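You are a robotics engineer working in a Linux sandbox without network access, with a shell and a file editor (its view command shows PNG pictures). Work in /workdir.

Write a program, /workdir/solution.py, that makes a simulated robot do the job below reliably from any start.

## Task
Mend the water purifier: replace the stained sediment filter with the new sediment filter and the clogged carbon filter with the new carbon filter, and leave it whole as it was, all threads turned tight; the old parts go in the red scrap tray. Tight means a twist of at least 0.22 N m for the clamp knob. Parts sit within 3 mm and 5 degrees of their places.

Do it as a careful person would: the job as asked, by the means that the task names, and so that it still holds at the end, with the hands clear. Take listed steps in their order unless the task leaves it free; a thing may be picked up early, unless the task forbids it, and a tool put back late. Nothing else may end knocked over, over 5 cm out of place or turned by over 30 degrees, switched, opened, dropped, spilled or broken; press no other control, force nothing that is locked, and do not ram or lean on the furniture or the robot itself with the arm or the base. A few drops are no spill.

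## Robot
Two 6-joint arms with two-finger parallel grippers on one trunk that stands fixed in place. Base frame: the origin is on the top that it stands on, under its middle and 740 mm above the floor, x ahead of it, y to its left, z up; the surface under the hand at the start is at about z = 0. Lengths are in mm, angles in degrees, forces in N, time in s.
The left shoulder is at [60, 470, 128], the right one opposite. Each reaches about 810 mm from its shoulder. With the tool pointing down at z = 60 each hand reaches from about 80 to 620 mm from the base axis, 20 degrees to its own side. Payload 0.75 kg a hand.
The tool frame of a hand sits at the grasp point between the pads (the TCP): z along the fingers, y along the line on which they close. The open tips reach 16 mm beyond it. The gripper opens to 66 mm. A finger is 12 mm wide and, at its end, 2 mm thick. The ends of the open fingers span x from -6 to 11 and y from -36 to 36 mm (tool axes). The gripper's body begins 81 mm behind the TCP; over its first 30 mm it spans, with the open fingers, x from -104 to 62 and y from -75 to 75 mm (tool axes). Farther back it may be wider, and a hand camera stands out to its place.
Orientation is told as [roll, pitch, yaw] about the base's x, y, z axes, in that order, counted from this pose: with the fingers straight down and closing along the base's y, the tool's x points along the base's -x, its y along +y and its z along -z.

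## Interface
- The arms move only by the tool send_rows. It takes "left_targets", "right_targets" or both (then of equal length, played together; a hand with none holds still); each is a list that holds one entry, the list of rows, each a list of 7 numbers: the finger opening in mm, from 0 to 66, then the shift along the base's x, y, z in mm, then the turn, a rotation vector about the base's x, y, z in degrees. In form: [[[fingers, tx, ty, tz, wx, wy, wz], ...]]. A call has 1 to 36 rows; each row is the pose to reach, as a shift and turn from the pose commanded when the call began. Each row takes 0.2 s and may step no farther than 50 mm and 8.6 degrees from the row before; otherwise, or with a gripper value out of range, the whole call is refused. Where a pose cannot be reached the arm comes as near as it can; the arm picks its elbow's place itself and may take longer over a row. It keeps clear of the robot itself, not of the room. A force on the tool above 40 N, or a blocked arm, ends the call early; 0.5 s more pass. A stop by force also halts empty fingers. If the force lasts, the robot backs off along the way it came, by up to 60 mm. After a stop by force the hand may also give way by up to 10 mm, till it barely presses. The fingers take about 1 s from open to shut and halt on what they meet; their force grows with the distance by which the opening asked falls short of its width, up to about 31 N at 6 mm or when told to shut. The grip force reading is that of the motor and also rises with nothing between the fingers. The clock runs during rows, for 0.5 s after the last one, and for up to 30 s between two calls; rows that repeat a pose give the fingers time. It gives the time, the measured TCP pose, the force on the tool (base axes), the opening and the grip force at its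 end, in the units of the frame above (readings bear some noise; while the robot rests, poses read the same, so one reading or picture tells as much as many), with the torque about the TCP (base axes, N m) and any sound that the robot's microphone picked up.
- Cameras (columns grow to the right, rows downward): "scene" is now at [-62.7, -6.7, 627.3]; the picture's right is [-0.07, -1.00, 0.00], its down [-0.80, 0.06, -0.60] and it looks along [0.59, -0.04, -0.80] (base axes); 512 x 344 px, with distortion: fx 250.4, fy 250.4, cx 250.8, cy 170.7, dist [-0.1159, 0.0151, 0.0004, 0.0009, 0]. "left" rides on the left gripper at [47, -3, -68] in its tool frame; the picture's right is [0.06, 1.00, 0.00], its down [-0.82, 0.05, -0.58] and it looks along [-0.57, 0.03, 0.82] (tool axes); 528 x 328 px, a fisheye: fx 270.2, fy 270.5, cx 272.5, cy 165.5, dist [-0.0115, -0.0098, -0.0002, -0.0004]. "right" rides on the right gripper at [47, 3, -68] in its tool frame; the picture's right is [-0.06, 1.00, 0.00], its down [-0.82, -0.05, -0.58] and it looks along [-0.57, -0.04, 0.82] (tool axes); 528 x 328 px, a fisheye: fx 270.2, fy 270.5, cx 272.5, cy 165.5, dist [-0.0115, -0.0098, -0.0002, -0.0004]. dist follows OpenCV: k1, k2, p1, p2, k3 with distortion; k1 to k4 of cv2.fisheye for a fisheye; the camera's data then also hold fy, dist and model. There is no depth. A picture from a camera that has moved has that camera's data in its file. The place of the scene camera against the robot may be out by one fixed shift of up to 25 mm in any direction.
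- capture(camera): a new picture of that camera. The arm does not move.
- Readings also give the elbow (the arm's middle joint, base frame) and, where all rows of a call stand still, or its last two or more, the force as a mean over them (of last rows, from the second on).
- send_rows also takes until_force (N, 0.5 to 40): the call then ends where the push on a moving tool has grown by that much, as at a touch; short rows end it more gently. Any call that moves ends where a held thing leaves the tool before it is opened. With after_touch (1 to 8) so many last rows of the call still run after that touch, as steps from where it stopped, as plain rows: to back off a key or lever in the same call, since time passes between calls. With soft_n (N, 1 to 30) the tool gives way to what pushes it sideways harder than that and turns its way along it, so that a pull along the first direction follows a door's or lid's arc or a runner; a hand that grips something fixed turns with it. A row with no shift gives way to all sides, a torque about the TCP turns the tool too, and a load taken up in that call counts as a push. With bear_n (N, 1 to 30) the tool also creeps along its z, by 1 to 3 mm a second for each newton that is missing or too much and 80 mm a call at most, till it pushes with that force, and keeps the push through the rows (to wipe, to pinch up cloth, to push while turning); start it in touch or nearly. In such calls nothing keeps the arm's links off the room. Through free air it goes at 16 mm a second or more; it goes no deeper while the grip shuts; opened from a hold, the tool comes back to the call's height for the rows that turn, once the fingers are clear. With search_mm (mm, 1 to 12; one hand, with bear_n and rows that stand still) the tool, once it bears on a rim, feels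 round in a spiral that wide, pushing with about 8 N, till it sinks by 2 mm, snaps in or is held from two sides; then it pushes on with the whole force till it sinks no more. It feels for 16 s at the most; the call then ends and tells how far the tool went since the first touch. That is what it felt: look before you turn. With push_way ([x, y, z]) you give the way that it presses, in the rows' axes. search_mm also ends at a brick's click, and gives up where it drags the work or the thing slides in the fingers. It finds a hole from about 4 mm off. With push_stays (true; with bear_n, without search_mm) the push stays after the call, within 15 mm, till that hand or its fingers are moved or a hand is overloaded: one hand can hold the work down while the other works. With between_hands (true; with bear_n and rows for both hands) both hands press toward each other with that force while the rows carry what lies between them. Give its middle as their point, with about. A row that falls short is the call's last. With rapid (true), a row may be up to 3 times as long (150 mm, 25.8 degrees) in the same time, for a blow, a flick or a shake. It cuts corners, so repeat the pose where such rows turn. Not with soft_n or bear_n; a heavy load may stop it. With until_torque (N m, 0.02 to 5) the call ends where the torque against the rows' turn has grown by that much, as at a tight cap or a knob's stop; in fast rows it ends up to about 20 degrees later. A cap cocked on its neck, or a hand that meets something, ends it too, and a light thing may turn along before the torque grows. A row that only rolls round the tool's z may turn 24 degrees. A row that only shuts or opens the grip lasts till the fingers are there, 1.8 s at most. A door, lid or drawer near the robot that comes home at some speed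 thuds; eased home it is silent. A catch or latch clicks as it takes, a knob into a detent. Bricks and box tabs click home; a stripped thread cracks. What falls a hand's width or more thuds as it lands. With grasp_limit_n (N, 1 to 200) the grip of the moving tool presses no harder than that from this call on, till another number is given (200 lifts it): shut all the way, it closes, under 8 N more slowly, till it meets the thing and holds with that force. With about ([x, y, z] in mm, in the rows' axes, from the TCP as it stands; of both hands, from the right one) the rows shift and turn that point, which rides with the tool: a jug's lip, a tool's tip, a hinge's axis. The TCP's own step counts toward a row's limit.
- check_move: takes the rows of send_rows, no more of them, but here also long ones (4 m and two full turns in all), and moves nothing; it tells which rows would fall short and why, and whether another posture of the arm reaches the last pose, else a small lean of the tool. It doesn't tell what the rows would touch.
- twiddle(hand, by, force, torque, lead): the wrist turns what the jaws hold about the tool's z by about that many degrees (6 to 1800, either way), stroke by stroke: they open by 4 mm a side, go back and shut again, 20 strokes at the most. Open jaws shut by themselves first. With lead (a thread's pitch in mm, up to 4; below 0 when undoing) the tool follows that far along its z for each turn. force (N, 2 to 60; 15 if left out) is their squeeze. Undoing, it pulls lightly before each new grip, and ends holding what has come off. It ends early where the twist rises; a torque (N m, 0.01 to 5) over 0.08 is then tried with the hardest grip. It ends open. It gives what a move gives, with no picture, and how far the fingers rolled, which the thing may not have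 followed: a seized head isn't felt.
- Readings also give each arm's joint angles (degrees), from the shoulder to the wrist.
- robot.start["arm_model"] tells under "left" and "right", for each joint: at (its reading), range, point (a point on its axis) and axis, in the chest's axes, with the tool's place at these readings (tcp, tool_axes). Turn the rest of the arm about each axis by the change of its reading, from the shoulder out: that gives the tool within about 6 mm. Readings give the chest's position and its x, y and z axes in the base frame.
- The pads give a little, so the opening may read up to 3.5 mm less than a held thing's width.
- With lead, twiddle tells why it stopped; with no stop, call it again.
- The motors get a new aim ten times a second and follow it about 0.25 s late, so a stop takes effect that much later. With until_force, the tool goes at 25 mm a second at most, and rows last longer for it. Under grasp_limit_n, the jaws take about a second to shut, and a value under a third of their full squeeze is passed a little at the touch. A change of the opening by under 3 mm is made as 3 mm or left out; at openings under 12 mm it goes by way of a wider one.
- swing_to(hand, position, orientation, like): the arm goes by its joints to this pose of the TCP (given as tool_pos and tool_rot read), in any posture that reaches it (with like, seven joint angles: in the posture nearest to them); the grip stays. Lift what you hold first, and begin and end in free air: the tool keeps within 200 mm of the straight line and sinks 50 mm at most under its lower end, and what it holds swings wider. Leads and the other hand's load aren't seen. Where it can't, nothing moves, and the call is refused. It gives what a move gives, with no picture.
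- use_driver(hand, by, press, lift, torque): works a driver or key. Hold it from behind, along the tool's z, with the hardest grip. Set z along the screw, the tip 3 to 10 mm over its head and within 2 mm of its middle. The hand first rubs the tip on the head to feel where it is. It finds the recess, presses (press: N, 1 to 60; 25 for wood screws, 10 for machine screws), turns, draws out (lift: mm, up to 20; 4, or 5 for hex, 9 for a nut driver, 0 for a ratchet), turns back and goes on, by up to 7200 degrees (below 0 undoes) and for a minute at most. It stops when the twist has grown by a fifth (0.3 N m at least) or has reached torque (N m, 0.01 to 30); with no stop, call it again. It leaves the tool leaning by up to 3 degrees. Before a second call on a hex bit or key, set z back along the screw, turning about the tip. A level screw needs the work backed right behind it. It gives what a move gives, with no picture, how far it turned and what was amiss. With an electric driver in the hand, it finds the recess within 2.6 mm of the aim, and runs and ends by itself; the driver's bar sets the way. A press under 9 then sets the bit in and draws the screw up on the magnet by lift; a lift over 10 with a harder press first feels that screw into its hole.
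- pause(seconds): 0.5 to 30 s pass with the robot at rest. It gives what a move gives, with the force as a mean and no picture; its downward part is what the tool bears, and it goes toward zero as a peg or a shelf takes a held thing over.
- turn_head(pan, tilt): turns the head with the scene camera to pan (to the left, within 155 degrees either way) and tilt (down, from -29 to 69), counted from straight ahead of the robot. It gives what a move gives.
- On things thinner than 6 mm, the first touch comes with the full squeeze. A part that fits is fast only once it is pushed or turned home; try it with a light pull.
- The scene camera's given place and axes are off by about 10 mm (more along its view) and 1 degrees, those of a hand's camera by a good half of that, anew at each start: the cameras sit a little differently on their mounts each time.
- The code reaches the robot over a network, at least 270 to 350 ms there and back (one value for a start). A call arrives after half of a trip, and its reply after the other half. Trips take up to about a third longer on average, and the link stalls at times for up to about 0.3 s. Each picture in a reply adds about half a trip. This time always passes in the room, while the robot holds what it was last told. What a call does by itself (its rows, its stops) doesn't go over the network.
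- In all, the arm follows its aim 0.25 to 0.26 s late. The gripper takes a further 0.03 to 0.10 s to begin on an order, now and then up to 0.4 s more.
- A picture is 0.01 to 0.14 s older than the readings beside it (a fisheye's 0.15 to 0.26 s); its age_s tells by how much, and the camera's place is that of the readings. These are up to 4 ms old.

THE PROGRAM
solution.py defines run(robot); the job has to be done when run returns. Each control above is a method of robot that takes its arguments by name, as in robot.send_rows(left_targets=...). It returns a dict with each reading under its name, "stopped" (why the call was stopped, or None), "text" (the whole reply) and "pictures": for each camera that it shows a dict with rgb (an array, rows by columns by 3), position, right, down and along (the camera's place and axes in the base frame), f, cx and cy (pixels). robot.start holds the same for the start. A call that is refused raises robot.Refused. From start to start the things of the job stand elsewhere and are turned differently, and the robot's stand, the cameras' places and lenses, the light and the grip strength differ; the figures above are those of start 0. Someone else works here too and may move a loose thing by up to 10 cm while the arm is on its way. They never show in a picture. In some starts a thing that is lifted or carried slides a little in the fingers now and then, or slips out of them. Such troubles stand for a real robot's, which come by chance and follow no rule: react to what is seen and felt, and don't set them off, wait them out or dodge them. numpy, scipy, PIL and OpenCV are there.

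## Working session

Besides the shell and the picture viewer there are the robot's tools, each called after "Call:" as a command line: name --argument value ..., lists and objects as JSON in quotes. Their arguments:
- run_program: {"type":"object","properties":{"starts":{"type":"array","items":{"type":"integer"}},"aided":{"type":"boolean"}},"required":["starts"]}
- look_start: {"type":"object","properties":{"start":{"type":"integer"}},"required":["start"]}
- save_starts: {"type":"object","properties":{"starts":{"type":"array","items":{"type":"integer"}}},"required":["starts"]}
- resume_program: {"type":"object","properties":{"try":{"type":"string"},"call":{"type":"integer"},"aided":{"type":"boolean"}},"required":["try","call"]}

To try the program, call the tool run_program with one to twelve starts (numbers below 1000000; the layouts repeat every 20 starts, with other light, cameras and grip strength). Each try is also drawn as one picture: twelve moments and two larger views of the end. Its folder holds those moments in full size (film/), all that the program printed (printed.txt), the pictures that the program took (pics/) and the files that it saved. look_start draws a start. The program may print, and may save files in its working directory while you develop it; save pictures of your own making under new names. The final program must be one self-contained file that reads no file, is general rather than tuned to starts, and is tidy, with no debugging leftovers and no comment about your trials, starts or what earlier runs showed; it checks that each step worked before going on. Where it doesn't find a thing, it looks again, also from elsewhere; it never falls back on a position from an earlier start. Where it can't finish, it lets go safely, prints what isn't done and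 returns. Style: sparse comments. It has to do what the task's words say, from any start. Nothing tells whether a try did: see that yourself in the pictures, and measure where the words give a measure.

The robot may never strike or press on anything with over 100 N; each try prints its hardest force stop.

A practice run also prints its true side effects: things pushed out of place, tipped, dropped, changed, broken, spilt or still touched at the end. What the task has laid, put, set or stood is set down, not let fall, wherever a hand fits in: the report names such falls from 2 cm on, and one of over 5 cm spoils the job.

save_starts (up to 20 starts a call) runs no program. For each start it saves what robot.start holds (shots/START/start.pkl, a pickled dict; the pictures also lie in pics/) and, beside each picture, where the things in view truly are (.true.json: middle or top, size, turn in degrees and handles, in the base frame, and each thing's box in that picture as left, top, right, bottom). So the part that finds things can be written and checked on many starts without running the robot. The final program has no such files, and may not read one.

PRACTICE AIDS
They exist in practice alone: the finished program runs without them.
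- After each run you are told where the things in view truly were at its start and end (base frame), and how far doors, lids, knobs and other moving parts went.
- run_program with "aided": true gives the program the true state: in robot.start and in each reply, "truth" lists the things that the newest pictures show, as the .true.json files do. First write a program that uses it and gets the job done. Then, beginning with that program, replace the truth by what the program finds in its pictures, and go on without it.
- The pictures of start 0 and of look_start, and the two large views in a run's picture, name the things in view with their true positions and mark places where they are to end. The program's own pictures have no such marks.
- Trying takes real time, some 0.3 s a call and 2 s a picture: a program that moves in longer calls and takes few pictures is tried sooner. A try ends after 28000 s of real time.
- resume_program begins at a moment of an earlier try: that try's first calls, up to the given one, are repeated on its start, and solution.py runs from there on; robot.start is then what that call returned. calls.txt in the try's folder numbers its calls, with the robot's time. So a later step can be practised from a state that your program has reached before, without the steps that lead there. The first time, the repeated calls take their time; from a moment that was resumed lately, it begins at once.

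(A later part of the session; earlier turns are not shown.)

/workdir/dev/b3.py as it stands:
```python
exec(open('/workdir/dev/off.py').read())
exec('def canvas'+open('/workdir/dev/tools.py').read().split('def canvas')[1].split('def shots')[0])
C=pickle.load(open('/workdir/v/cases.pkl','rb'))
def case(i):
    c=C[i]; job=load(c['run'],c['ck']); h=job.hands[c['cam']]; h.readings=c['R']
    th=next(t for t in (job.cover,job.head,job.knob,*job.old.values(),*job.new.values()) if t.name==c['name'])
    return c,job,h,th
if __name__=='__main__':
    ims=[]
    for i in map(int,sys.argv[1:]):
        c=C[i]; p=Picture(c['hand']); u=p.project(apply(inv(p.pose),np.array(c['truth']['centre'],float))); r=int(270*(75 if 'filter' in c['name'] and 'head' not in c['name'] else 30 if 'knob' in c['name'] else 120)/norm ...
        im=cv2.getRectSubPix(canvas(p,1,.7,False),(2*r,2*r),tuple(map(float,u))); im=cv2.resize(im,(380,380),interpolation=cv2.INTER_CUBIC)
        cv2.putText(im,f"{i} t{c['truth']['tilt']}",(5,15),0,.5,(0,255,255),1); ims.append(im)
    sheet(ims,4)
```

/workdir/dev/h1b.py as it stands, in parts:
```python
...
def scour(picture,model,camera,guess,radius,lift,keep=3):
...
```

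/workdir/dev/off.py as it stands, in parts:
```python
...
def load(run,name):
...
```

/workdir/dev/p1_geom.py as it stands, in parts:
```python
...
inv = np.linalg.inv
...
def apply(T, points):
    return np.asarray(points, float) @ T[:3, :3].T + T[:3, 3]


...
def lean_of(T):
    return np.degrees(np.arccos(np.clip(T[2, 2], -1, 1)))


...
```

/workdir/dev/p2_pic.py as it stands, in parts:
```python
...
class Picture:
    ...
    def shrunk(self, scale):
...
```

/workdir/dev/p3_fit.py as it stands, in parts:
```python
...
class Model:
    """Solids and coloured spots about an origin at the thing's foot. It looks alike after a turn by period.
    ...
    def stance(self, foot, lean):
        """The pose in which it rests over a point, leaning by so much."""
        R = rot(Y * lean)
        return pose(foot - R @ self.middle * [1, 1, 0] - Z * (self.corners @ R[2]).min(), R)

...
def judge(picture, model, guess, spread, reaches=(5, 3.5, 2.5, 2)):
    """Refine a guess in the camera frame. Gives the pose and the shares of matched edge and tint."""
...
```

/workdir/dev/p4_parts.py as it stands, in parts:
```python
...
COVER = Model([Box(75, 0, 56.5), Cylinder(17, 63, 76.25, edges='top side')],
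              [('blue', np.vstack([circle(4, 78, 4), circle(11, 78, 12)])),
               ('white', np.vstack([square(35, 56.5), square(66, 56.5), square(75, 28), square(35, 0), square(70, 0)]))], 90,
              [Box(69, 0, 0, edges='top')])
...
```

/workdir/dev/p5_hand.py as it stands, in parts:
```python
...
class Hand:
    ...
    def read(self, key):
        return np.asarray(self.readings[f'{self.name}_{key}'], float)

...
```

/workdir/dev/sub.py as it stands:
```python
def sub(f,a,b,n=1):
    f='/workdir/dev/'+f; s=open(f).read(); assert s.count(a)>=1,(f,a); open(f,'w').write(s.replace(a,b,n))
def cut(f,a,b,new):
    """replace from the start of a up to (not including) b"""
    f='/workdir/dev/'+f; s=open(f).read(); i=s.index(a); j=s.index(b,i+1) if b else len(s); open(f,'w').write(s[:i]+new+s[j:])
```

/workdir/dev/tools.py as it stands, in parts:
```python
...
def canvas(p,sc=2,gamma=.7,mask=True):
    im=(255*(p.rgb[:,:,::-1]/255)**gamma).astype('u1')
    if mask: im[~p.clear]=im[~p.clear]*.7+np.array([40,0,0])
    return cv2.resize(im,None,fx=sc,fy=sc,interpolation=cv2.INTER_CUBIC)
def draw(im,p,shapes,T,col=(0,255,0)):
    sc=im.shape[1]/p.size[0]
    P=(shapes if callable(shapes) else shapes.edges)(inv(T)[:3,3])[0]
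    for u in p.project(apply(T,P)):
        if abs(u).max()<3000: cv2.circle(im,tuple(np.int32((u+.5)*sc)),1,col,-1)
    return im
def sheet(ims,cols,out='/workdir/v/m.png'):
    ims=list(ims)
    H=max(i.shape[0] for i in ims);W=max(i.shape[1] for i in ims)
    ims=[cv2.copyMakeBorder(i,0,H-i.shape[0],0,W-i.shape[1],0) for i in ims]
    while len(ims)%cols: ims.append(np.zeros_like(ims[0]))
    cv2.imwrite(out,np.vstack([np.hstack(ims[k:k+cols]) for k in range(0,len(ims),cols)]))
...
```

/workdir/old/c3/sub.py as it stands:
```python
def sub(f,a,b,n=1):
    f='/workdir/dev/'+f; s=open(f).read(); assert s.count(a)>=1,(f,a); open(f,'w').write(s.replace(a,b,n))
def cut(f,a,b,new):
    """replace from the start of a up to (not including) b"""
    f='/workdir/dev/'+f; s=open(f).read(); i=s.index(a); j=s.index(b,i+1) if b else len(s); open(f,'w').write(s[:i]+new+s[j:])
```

View /workdir/v/m.png

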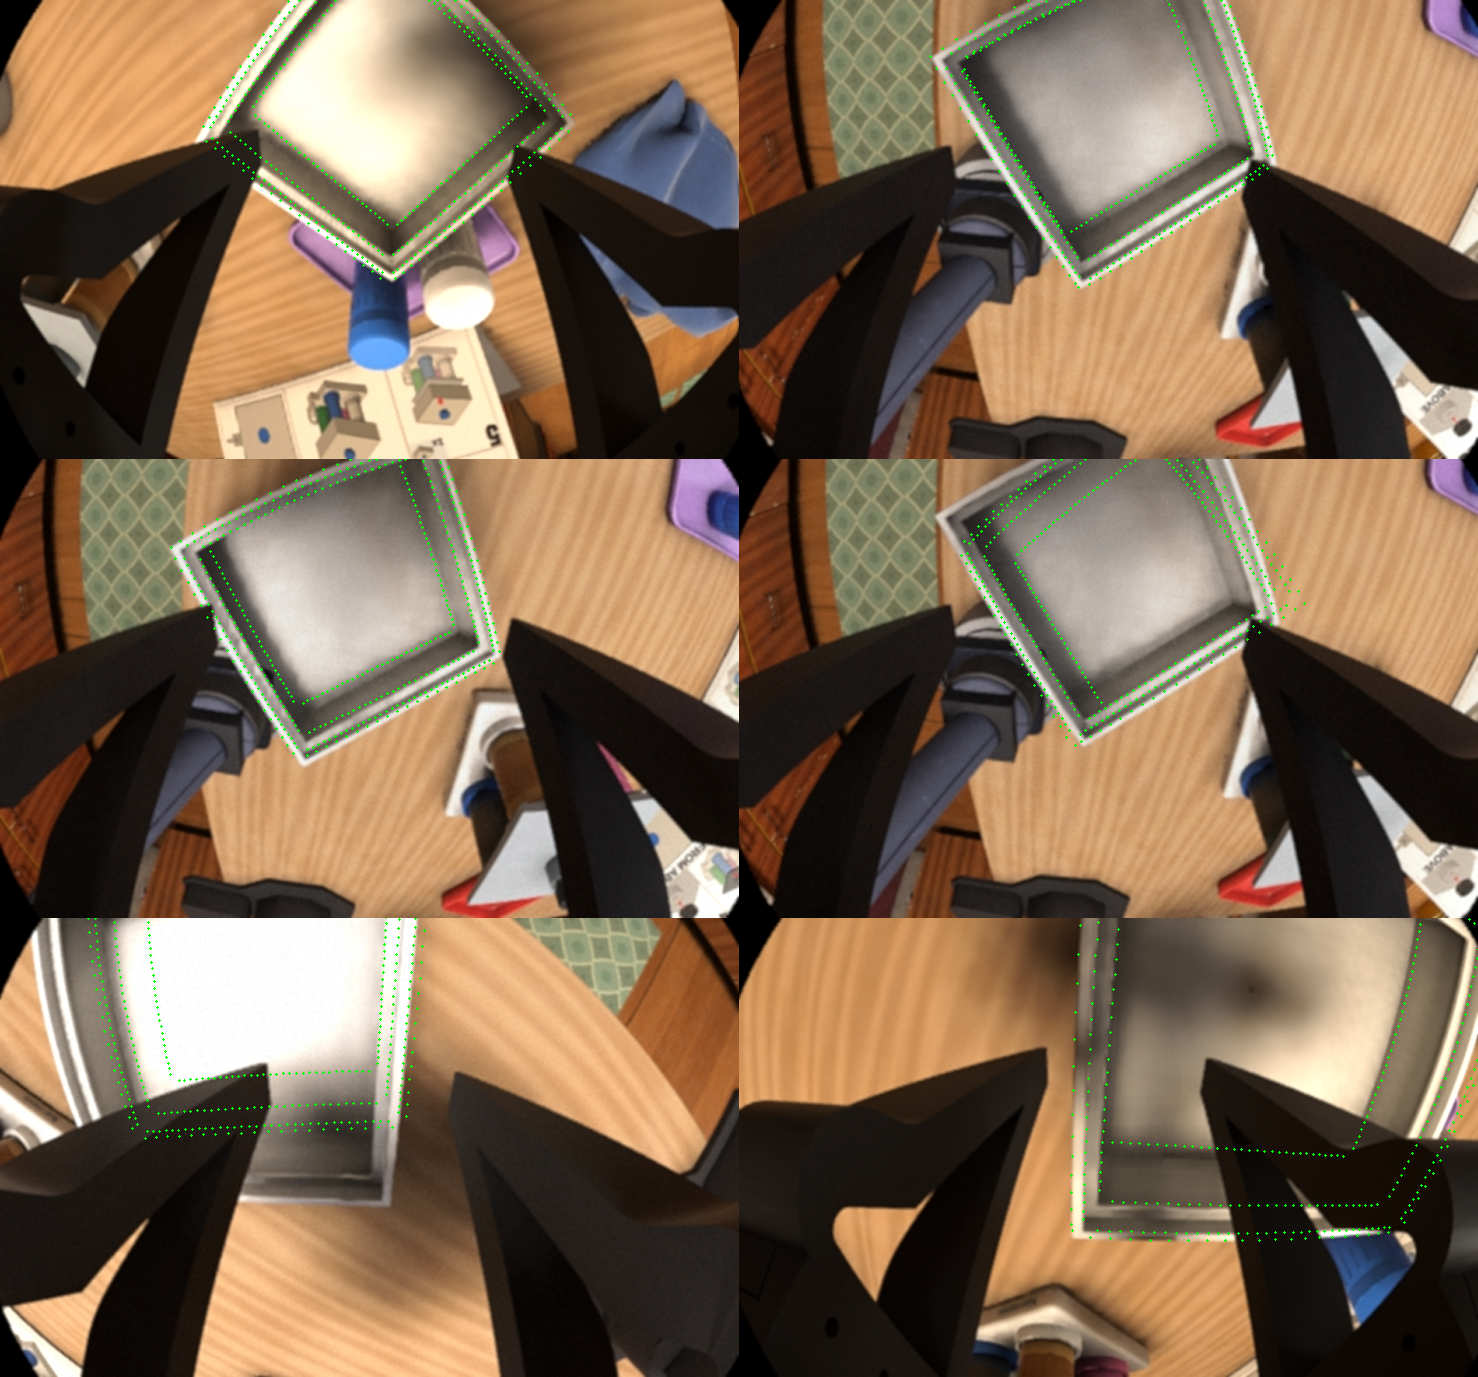

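```bash
cd /workdir && python3 - <<'EOF'
exec(open('/workdir/dev/h1b.py').read())
V=pickle.load(open('/workdir/v/cov.pkl','rb'))
P=[v[0] for v in V]+[Picture(C[i]['hand']) for i in (2,26,11)]
ims=[]
for p in P:
    s=p.smooth; c=(s[...,0]-s[...,2])/(s.max(-1)+15)
    ims.append(cv2.cvtColor(np.clip(60+c*350,0,255).astype('u1'),cv2.COLOR_GRAY2BGR))
sheet(ims,3)
EOF
```

```text
(no output)
```

View /workdir/v/m.png

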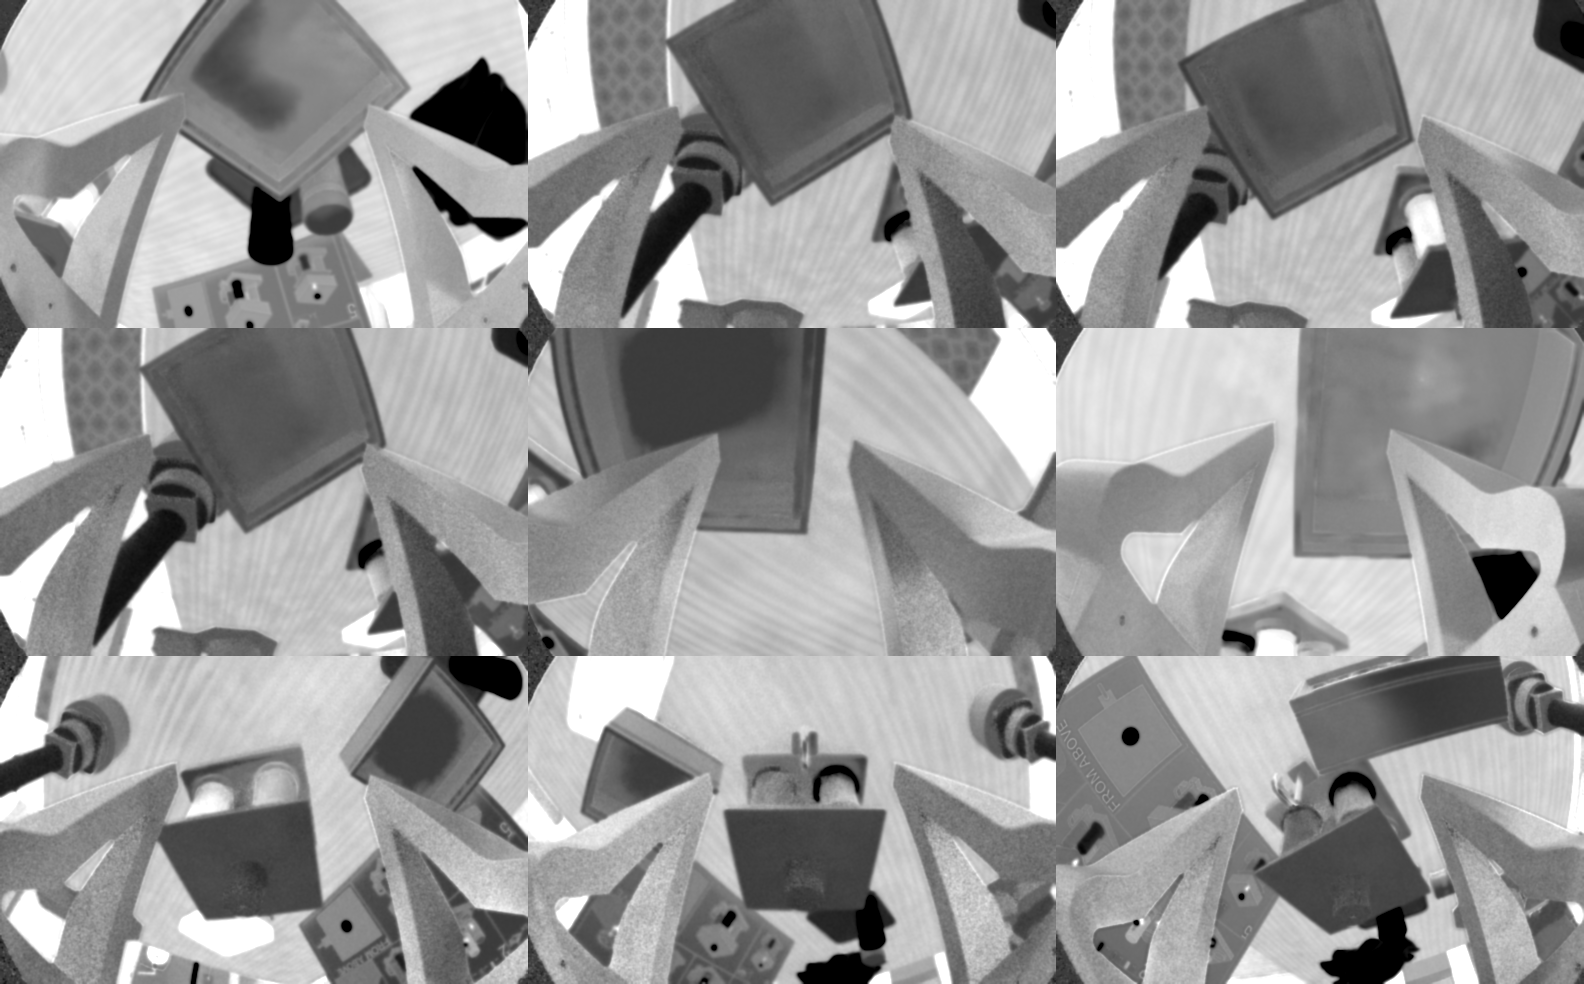

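```bash
cd /workdir && cat > dev/h7.py <<'EOF'
exec(open('/workdir/dev/h1b.py').read())
V=pickle.load(open('/workdir/v/cov.pkl','rb'))
def warm(p,g):
    q=p.shrunk(1); s=p.smooth; c=100+g*(s[...,:1]-s[...,2:])/(s.max(-1,keepdims=True)+15); q.rgb=q.smooth=np.repeat(c,3,-1); vars(q)['tints']=p.tints; return q
M=Model(COVER.shapes,COVER.spots,90); ims=[]
for g in (40,80):
  for (p,T0,cam),at in zip(V,[(271,338),(73,93),(73,93),(73,93),(73,93),(271,338)]):
    q=warm(p,g); out=[]
    F=[f for l in (164,180) for f in scour(p,M,cam,M.stance(np.array([*at,0.]),l),50,15)]
    F=[judge(q,M,cam@f[1].pose,[10,10,10,8,8,8],(12,9,6,4,2.5,2)) for f in F]; F.sort(key=lambda f:-(f.share-.4)*f.count**.5)
    print(g,' | '.join('%.2f n%d %s l%.0f'%(f.share,f.count,apply(inv(cam)@f.pose,M.middle),lean_of(inv(cam)@f.pose)) for f in F[:3]))
    if g==40: ims.append(draw(canvas(p,1,1.2,False),p,M,F[0].pose))
sheet(ims,3)
EOF
python3 dev/h7.py
```

```text
40 0.49 n53 [270.4 356.2  34.6] l176 | 0.32 n53 [271.6 353.7  29.7] l170 | 0.32 n54 [273.4 358.   29.1] l175
40 0.19 n56 [ 54.2 104.8  28. ] l178 | 0.12 n52 [ 54.  111.6  32.3] l161 | 0.10 n85 [57.7 97.5 28.6] l161
40 0.54 n63 [ 62.6 105.3  57. ] l159 | 0.36 n64 [ 63.  106.5  52.8] l169 | 0.15 n71 [80.7 92.3 25.9] l166
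40 0.21 n52 [ 58.  106.3  37.7] l170 | 0.18 n54 [ 53.7 104.8  26.4] l176 | 0.12 n52 [ 54.4 111.7  32.1] l161
40 0.41 n67 [24.2 72.3 26.6] l158 | 0.40 n45 [80.5 94.9 16.3] l174 | 0.29 n81 [69.4 92.5 23. ] l162
40 0.05 n31 [258.7 356.2  26.9] l177 | 0.04 n32 [270.1 349.9  22.6] l167 | 0.08 n54 [249.7 371.8  28.1] l158
80 0.71 n53 [270.3 356.2  34.6] l177 | 0.51 n55 [276.5 358.6  30.5] l176 | 0.47 n53 [271.3 354.1  30.1] l171
80 0.32 n53 [ 56.1 105.6  31.1] l178 | 0.24 n53 [ 54.3 113.1  34.6] l160 | 0.20 n83 [57.5 97.6 28.3] l161
80 0.88 n63 [ 62.6 105.3  57. ] l159 | 0.68 n63 [ 62.7 105.8  54.1] l165 | 0.27 n72 [80.7 92.4 25.8] l166
80 0.38 n51 [ 60.1 106.8  41. ] l172 | 0.31 n53 [ 55.7 105.3  29.7] l176 | 0.23 n54 [ 54.3 111.5  32.6] l160
80 0.60 n68 [23.3 72.3 21.9] l157 | 0.62 n45 [80.6 94.8 16.4] l174 | 0.45 n82 [69.6 92.6 22.6] l162
80 0.25 n83 [287.7 334.6  18. ] l176 | 0.12 n31 [259.8 357.   28.9] l177 | 0.14 n35 [269.7 353.7  22.2] l167
```

View /workdir/v/m.png

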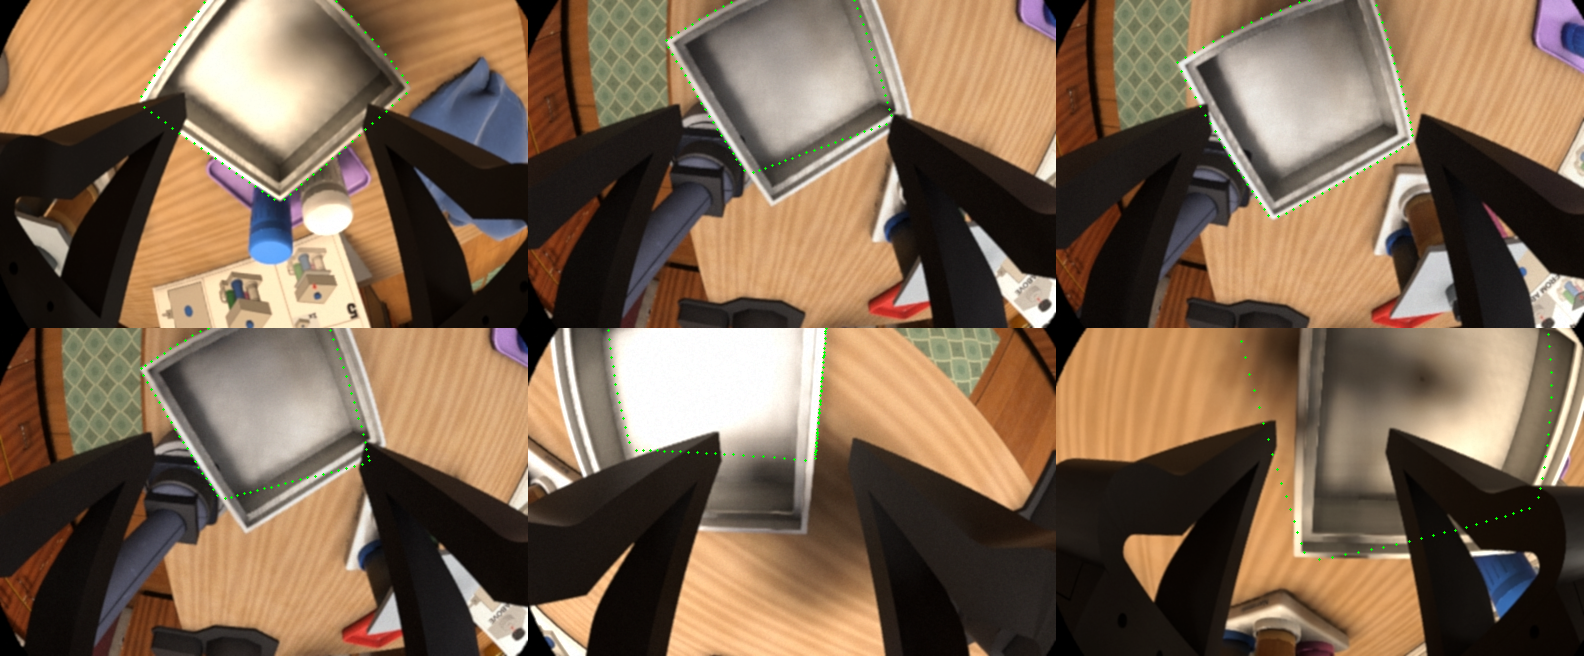

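```bash
cd /workdir && python3 - <<'EOF'
exec(open('/workdir/dev/sub.py').read())
sub('h7.py',"for g in (40,80):","for g in (100,160):")
sub('h7.py',"g==40","g==100")
sub('h7.py',"scour(p,M,cam,M.stance(np.array([*at,0.]),l),50,15)","scour(q,M,cam,M.stance(np.array([*at,0.]),l),50,24)")
sub('h7.py',"vars(q)['tints']=p.tints; return q","vars(q)['tints']=p.tints; q.__class__=W; q.base=p; q.g=g; return q\nclass W(Picture):\n    def shrunk(s,k): return warm(s.base.shrunk(k),s.g)")
EOF
python3 dev/h7.py
```

```text
100 0.77 n53 [270.3 356.2  34.7] l177 | 0.65 n55 [266.7 357.2  37.3] l172 | 0.64 n53 [270.5 355.1  32. ] l177
100 0.90 n52 [ 64.9 105.   57. ] l159 | 0.69 n75 [ 69.8 108.5  65.9] l165 | 0.61 n50 [ 66.3 106.1  51.8] l178
100 0.90 n63 [ 62.5 105.3  57.1] l159 | 0.90 n63 [ 62.5 105.3  57.1] l159 | 0.69 n131 [ 68.4 110.3  66. ] l169
100 0.89 n50 [ 65.3 104.9  57.3] l159 | 0.55 n49 [ 69.5 108.9  62.5] l167 | 0.51 n52 [68.3 90.5 40.1] l157
100 0.71 n89 [74.4 98.1 14.6] l175 | 0.68 n42 [80.1 92.2 21.3] l170 | 0.64 n43 [81.4 95.  14.4] l174
100 0.77 n69 [276.5 345.5  26.5] l177 | 0.75 n70 [276.5 345.5  26.5] l177 | 0.70 n42 [282.4 335.8  20.4] l176
160 0.84 n53 [270.2 356.3  34.7] l177 | 0.60 n53 [273.1 356.8  26.7] l172 | 0.53 n83 [269.2 359.2  32.1] l172
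160 0.91 n52 [ 64.9 104.9  57. ] l159 | 0.79 n52 [ 65.1 104.6  56.5] l160 | 0.63 n51 [ 66.  107.   50.9] l178
160 0.92 n63 [ 62.5 105.3  57.1] l159 | 0.91 n63 [ 62.6 105.3  57. ] l159 | 0.70 n131 [ 68.4 110.3  65.8] l169
160 0.93 n50 [ 65.3 104.9  57.2] l159 | 0.73 n54 [ 65.9 103.7  55.9] l161 | 0.58 n49 [ 69.4 108.9  62.3] l167
160 0.74 n89 [74.8 98.4 13.3] l175 | 0.69 n42 [80.4 92.2 20.8] l169 | 0.66 n46 [84.5 97.1  6.8] l174
160 0.84 n69 [276.5 345.4  26.5] l177 | 0.84 n69 [276.5 345.5  26.5] l177 | 0.79 n42 [282.3 336.   20.5] l176
```

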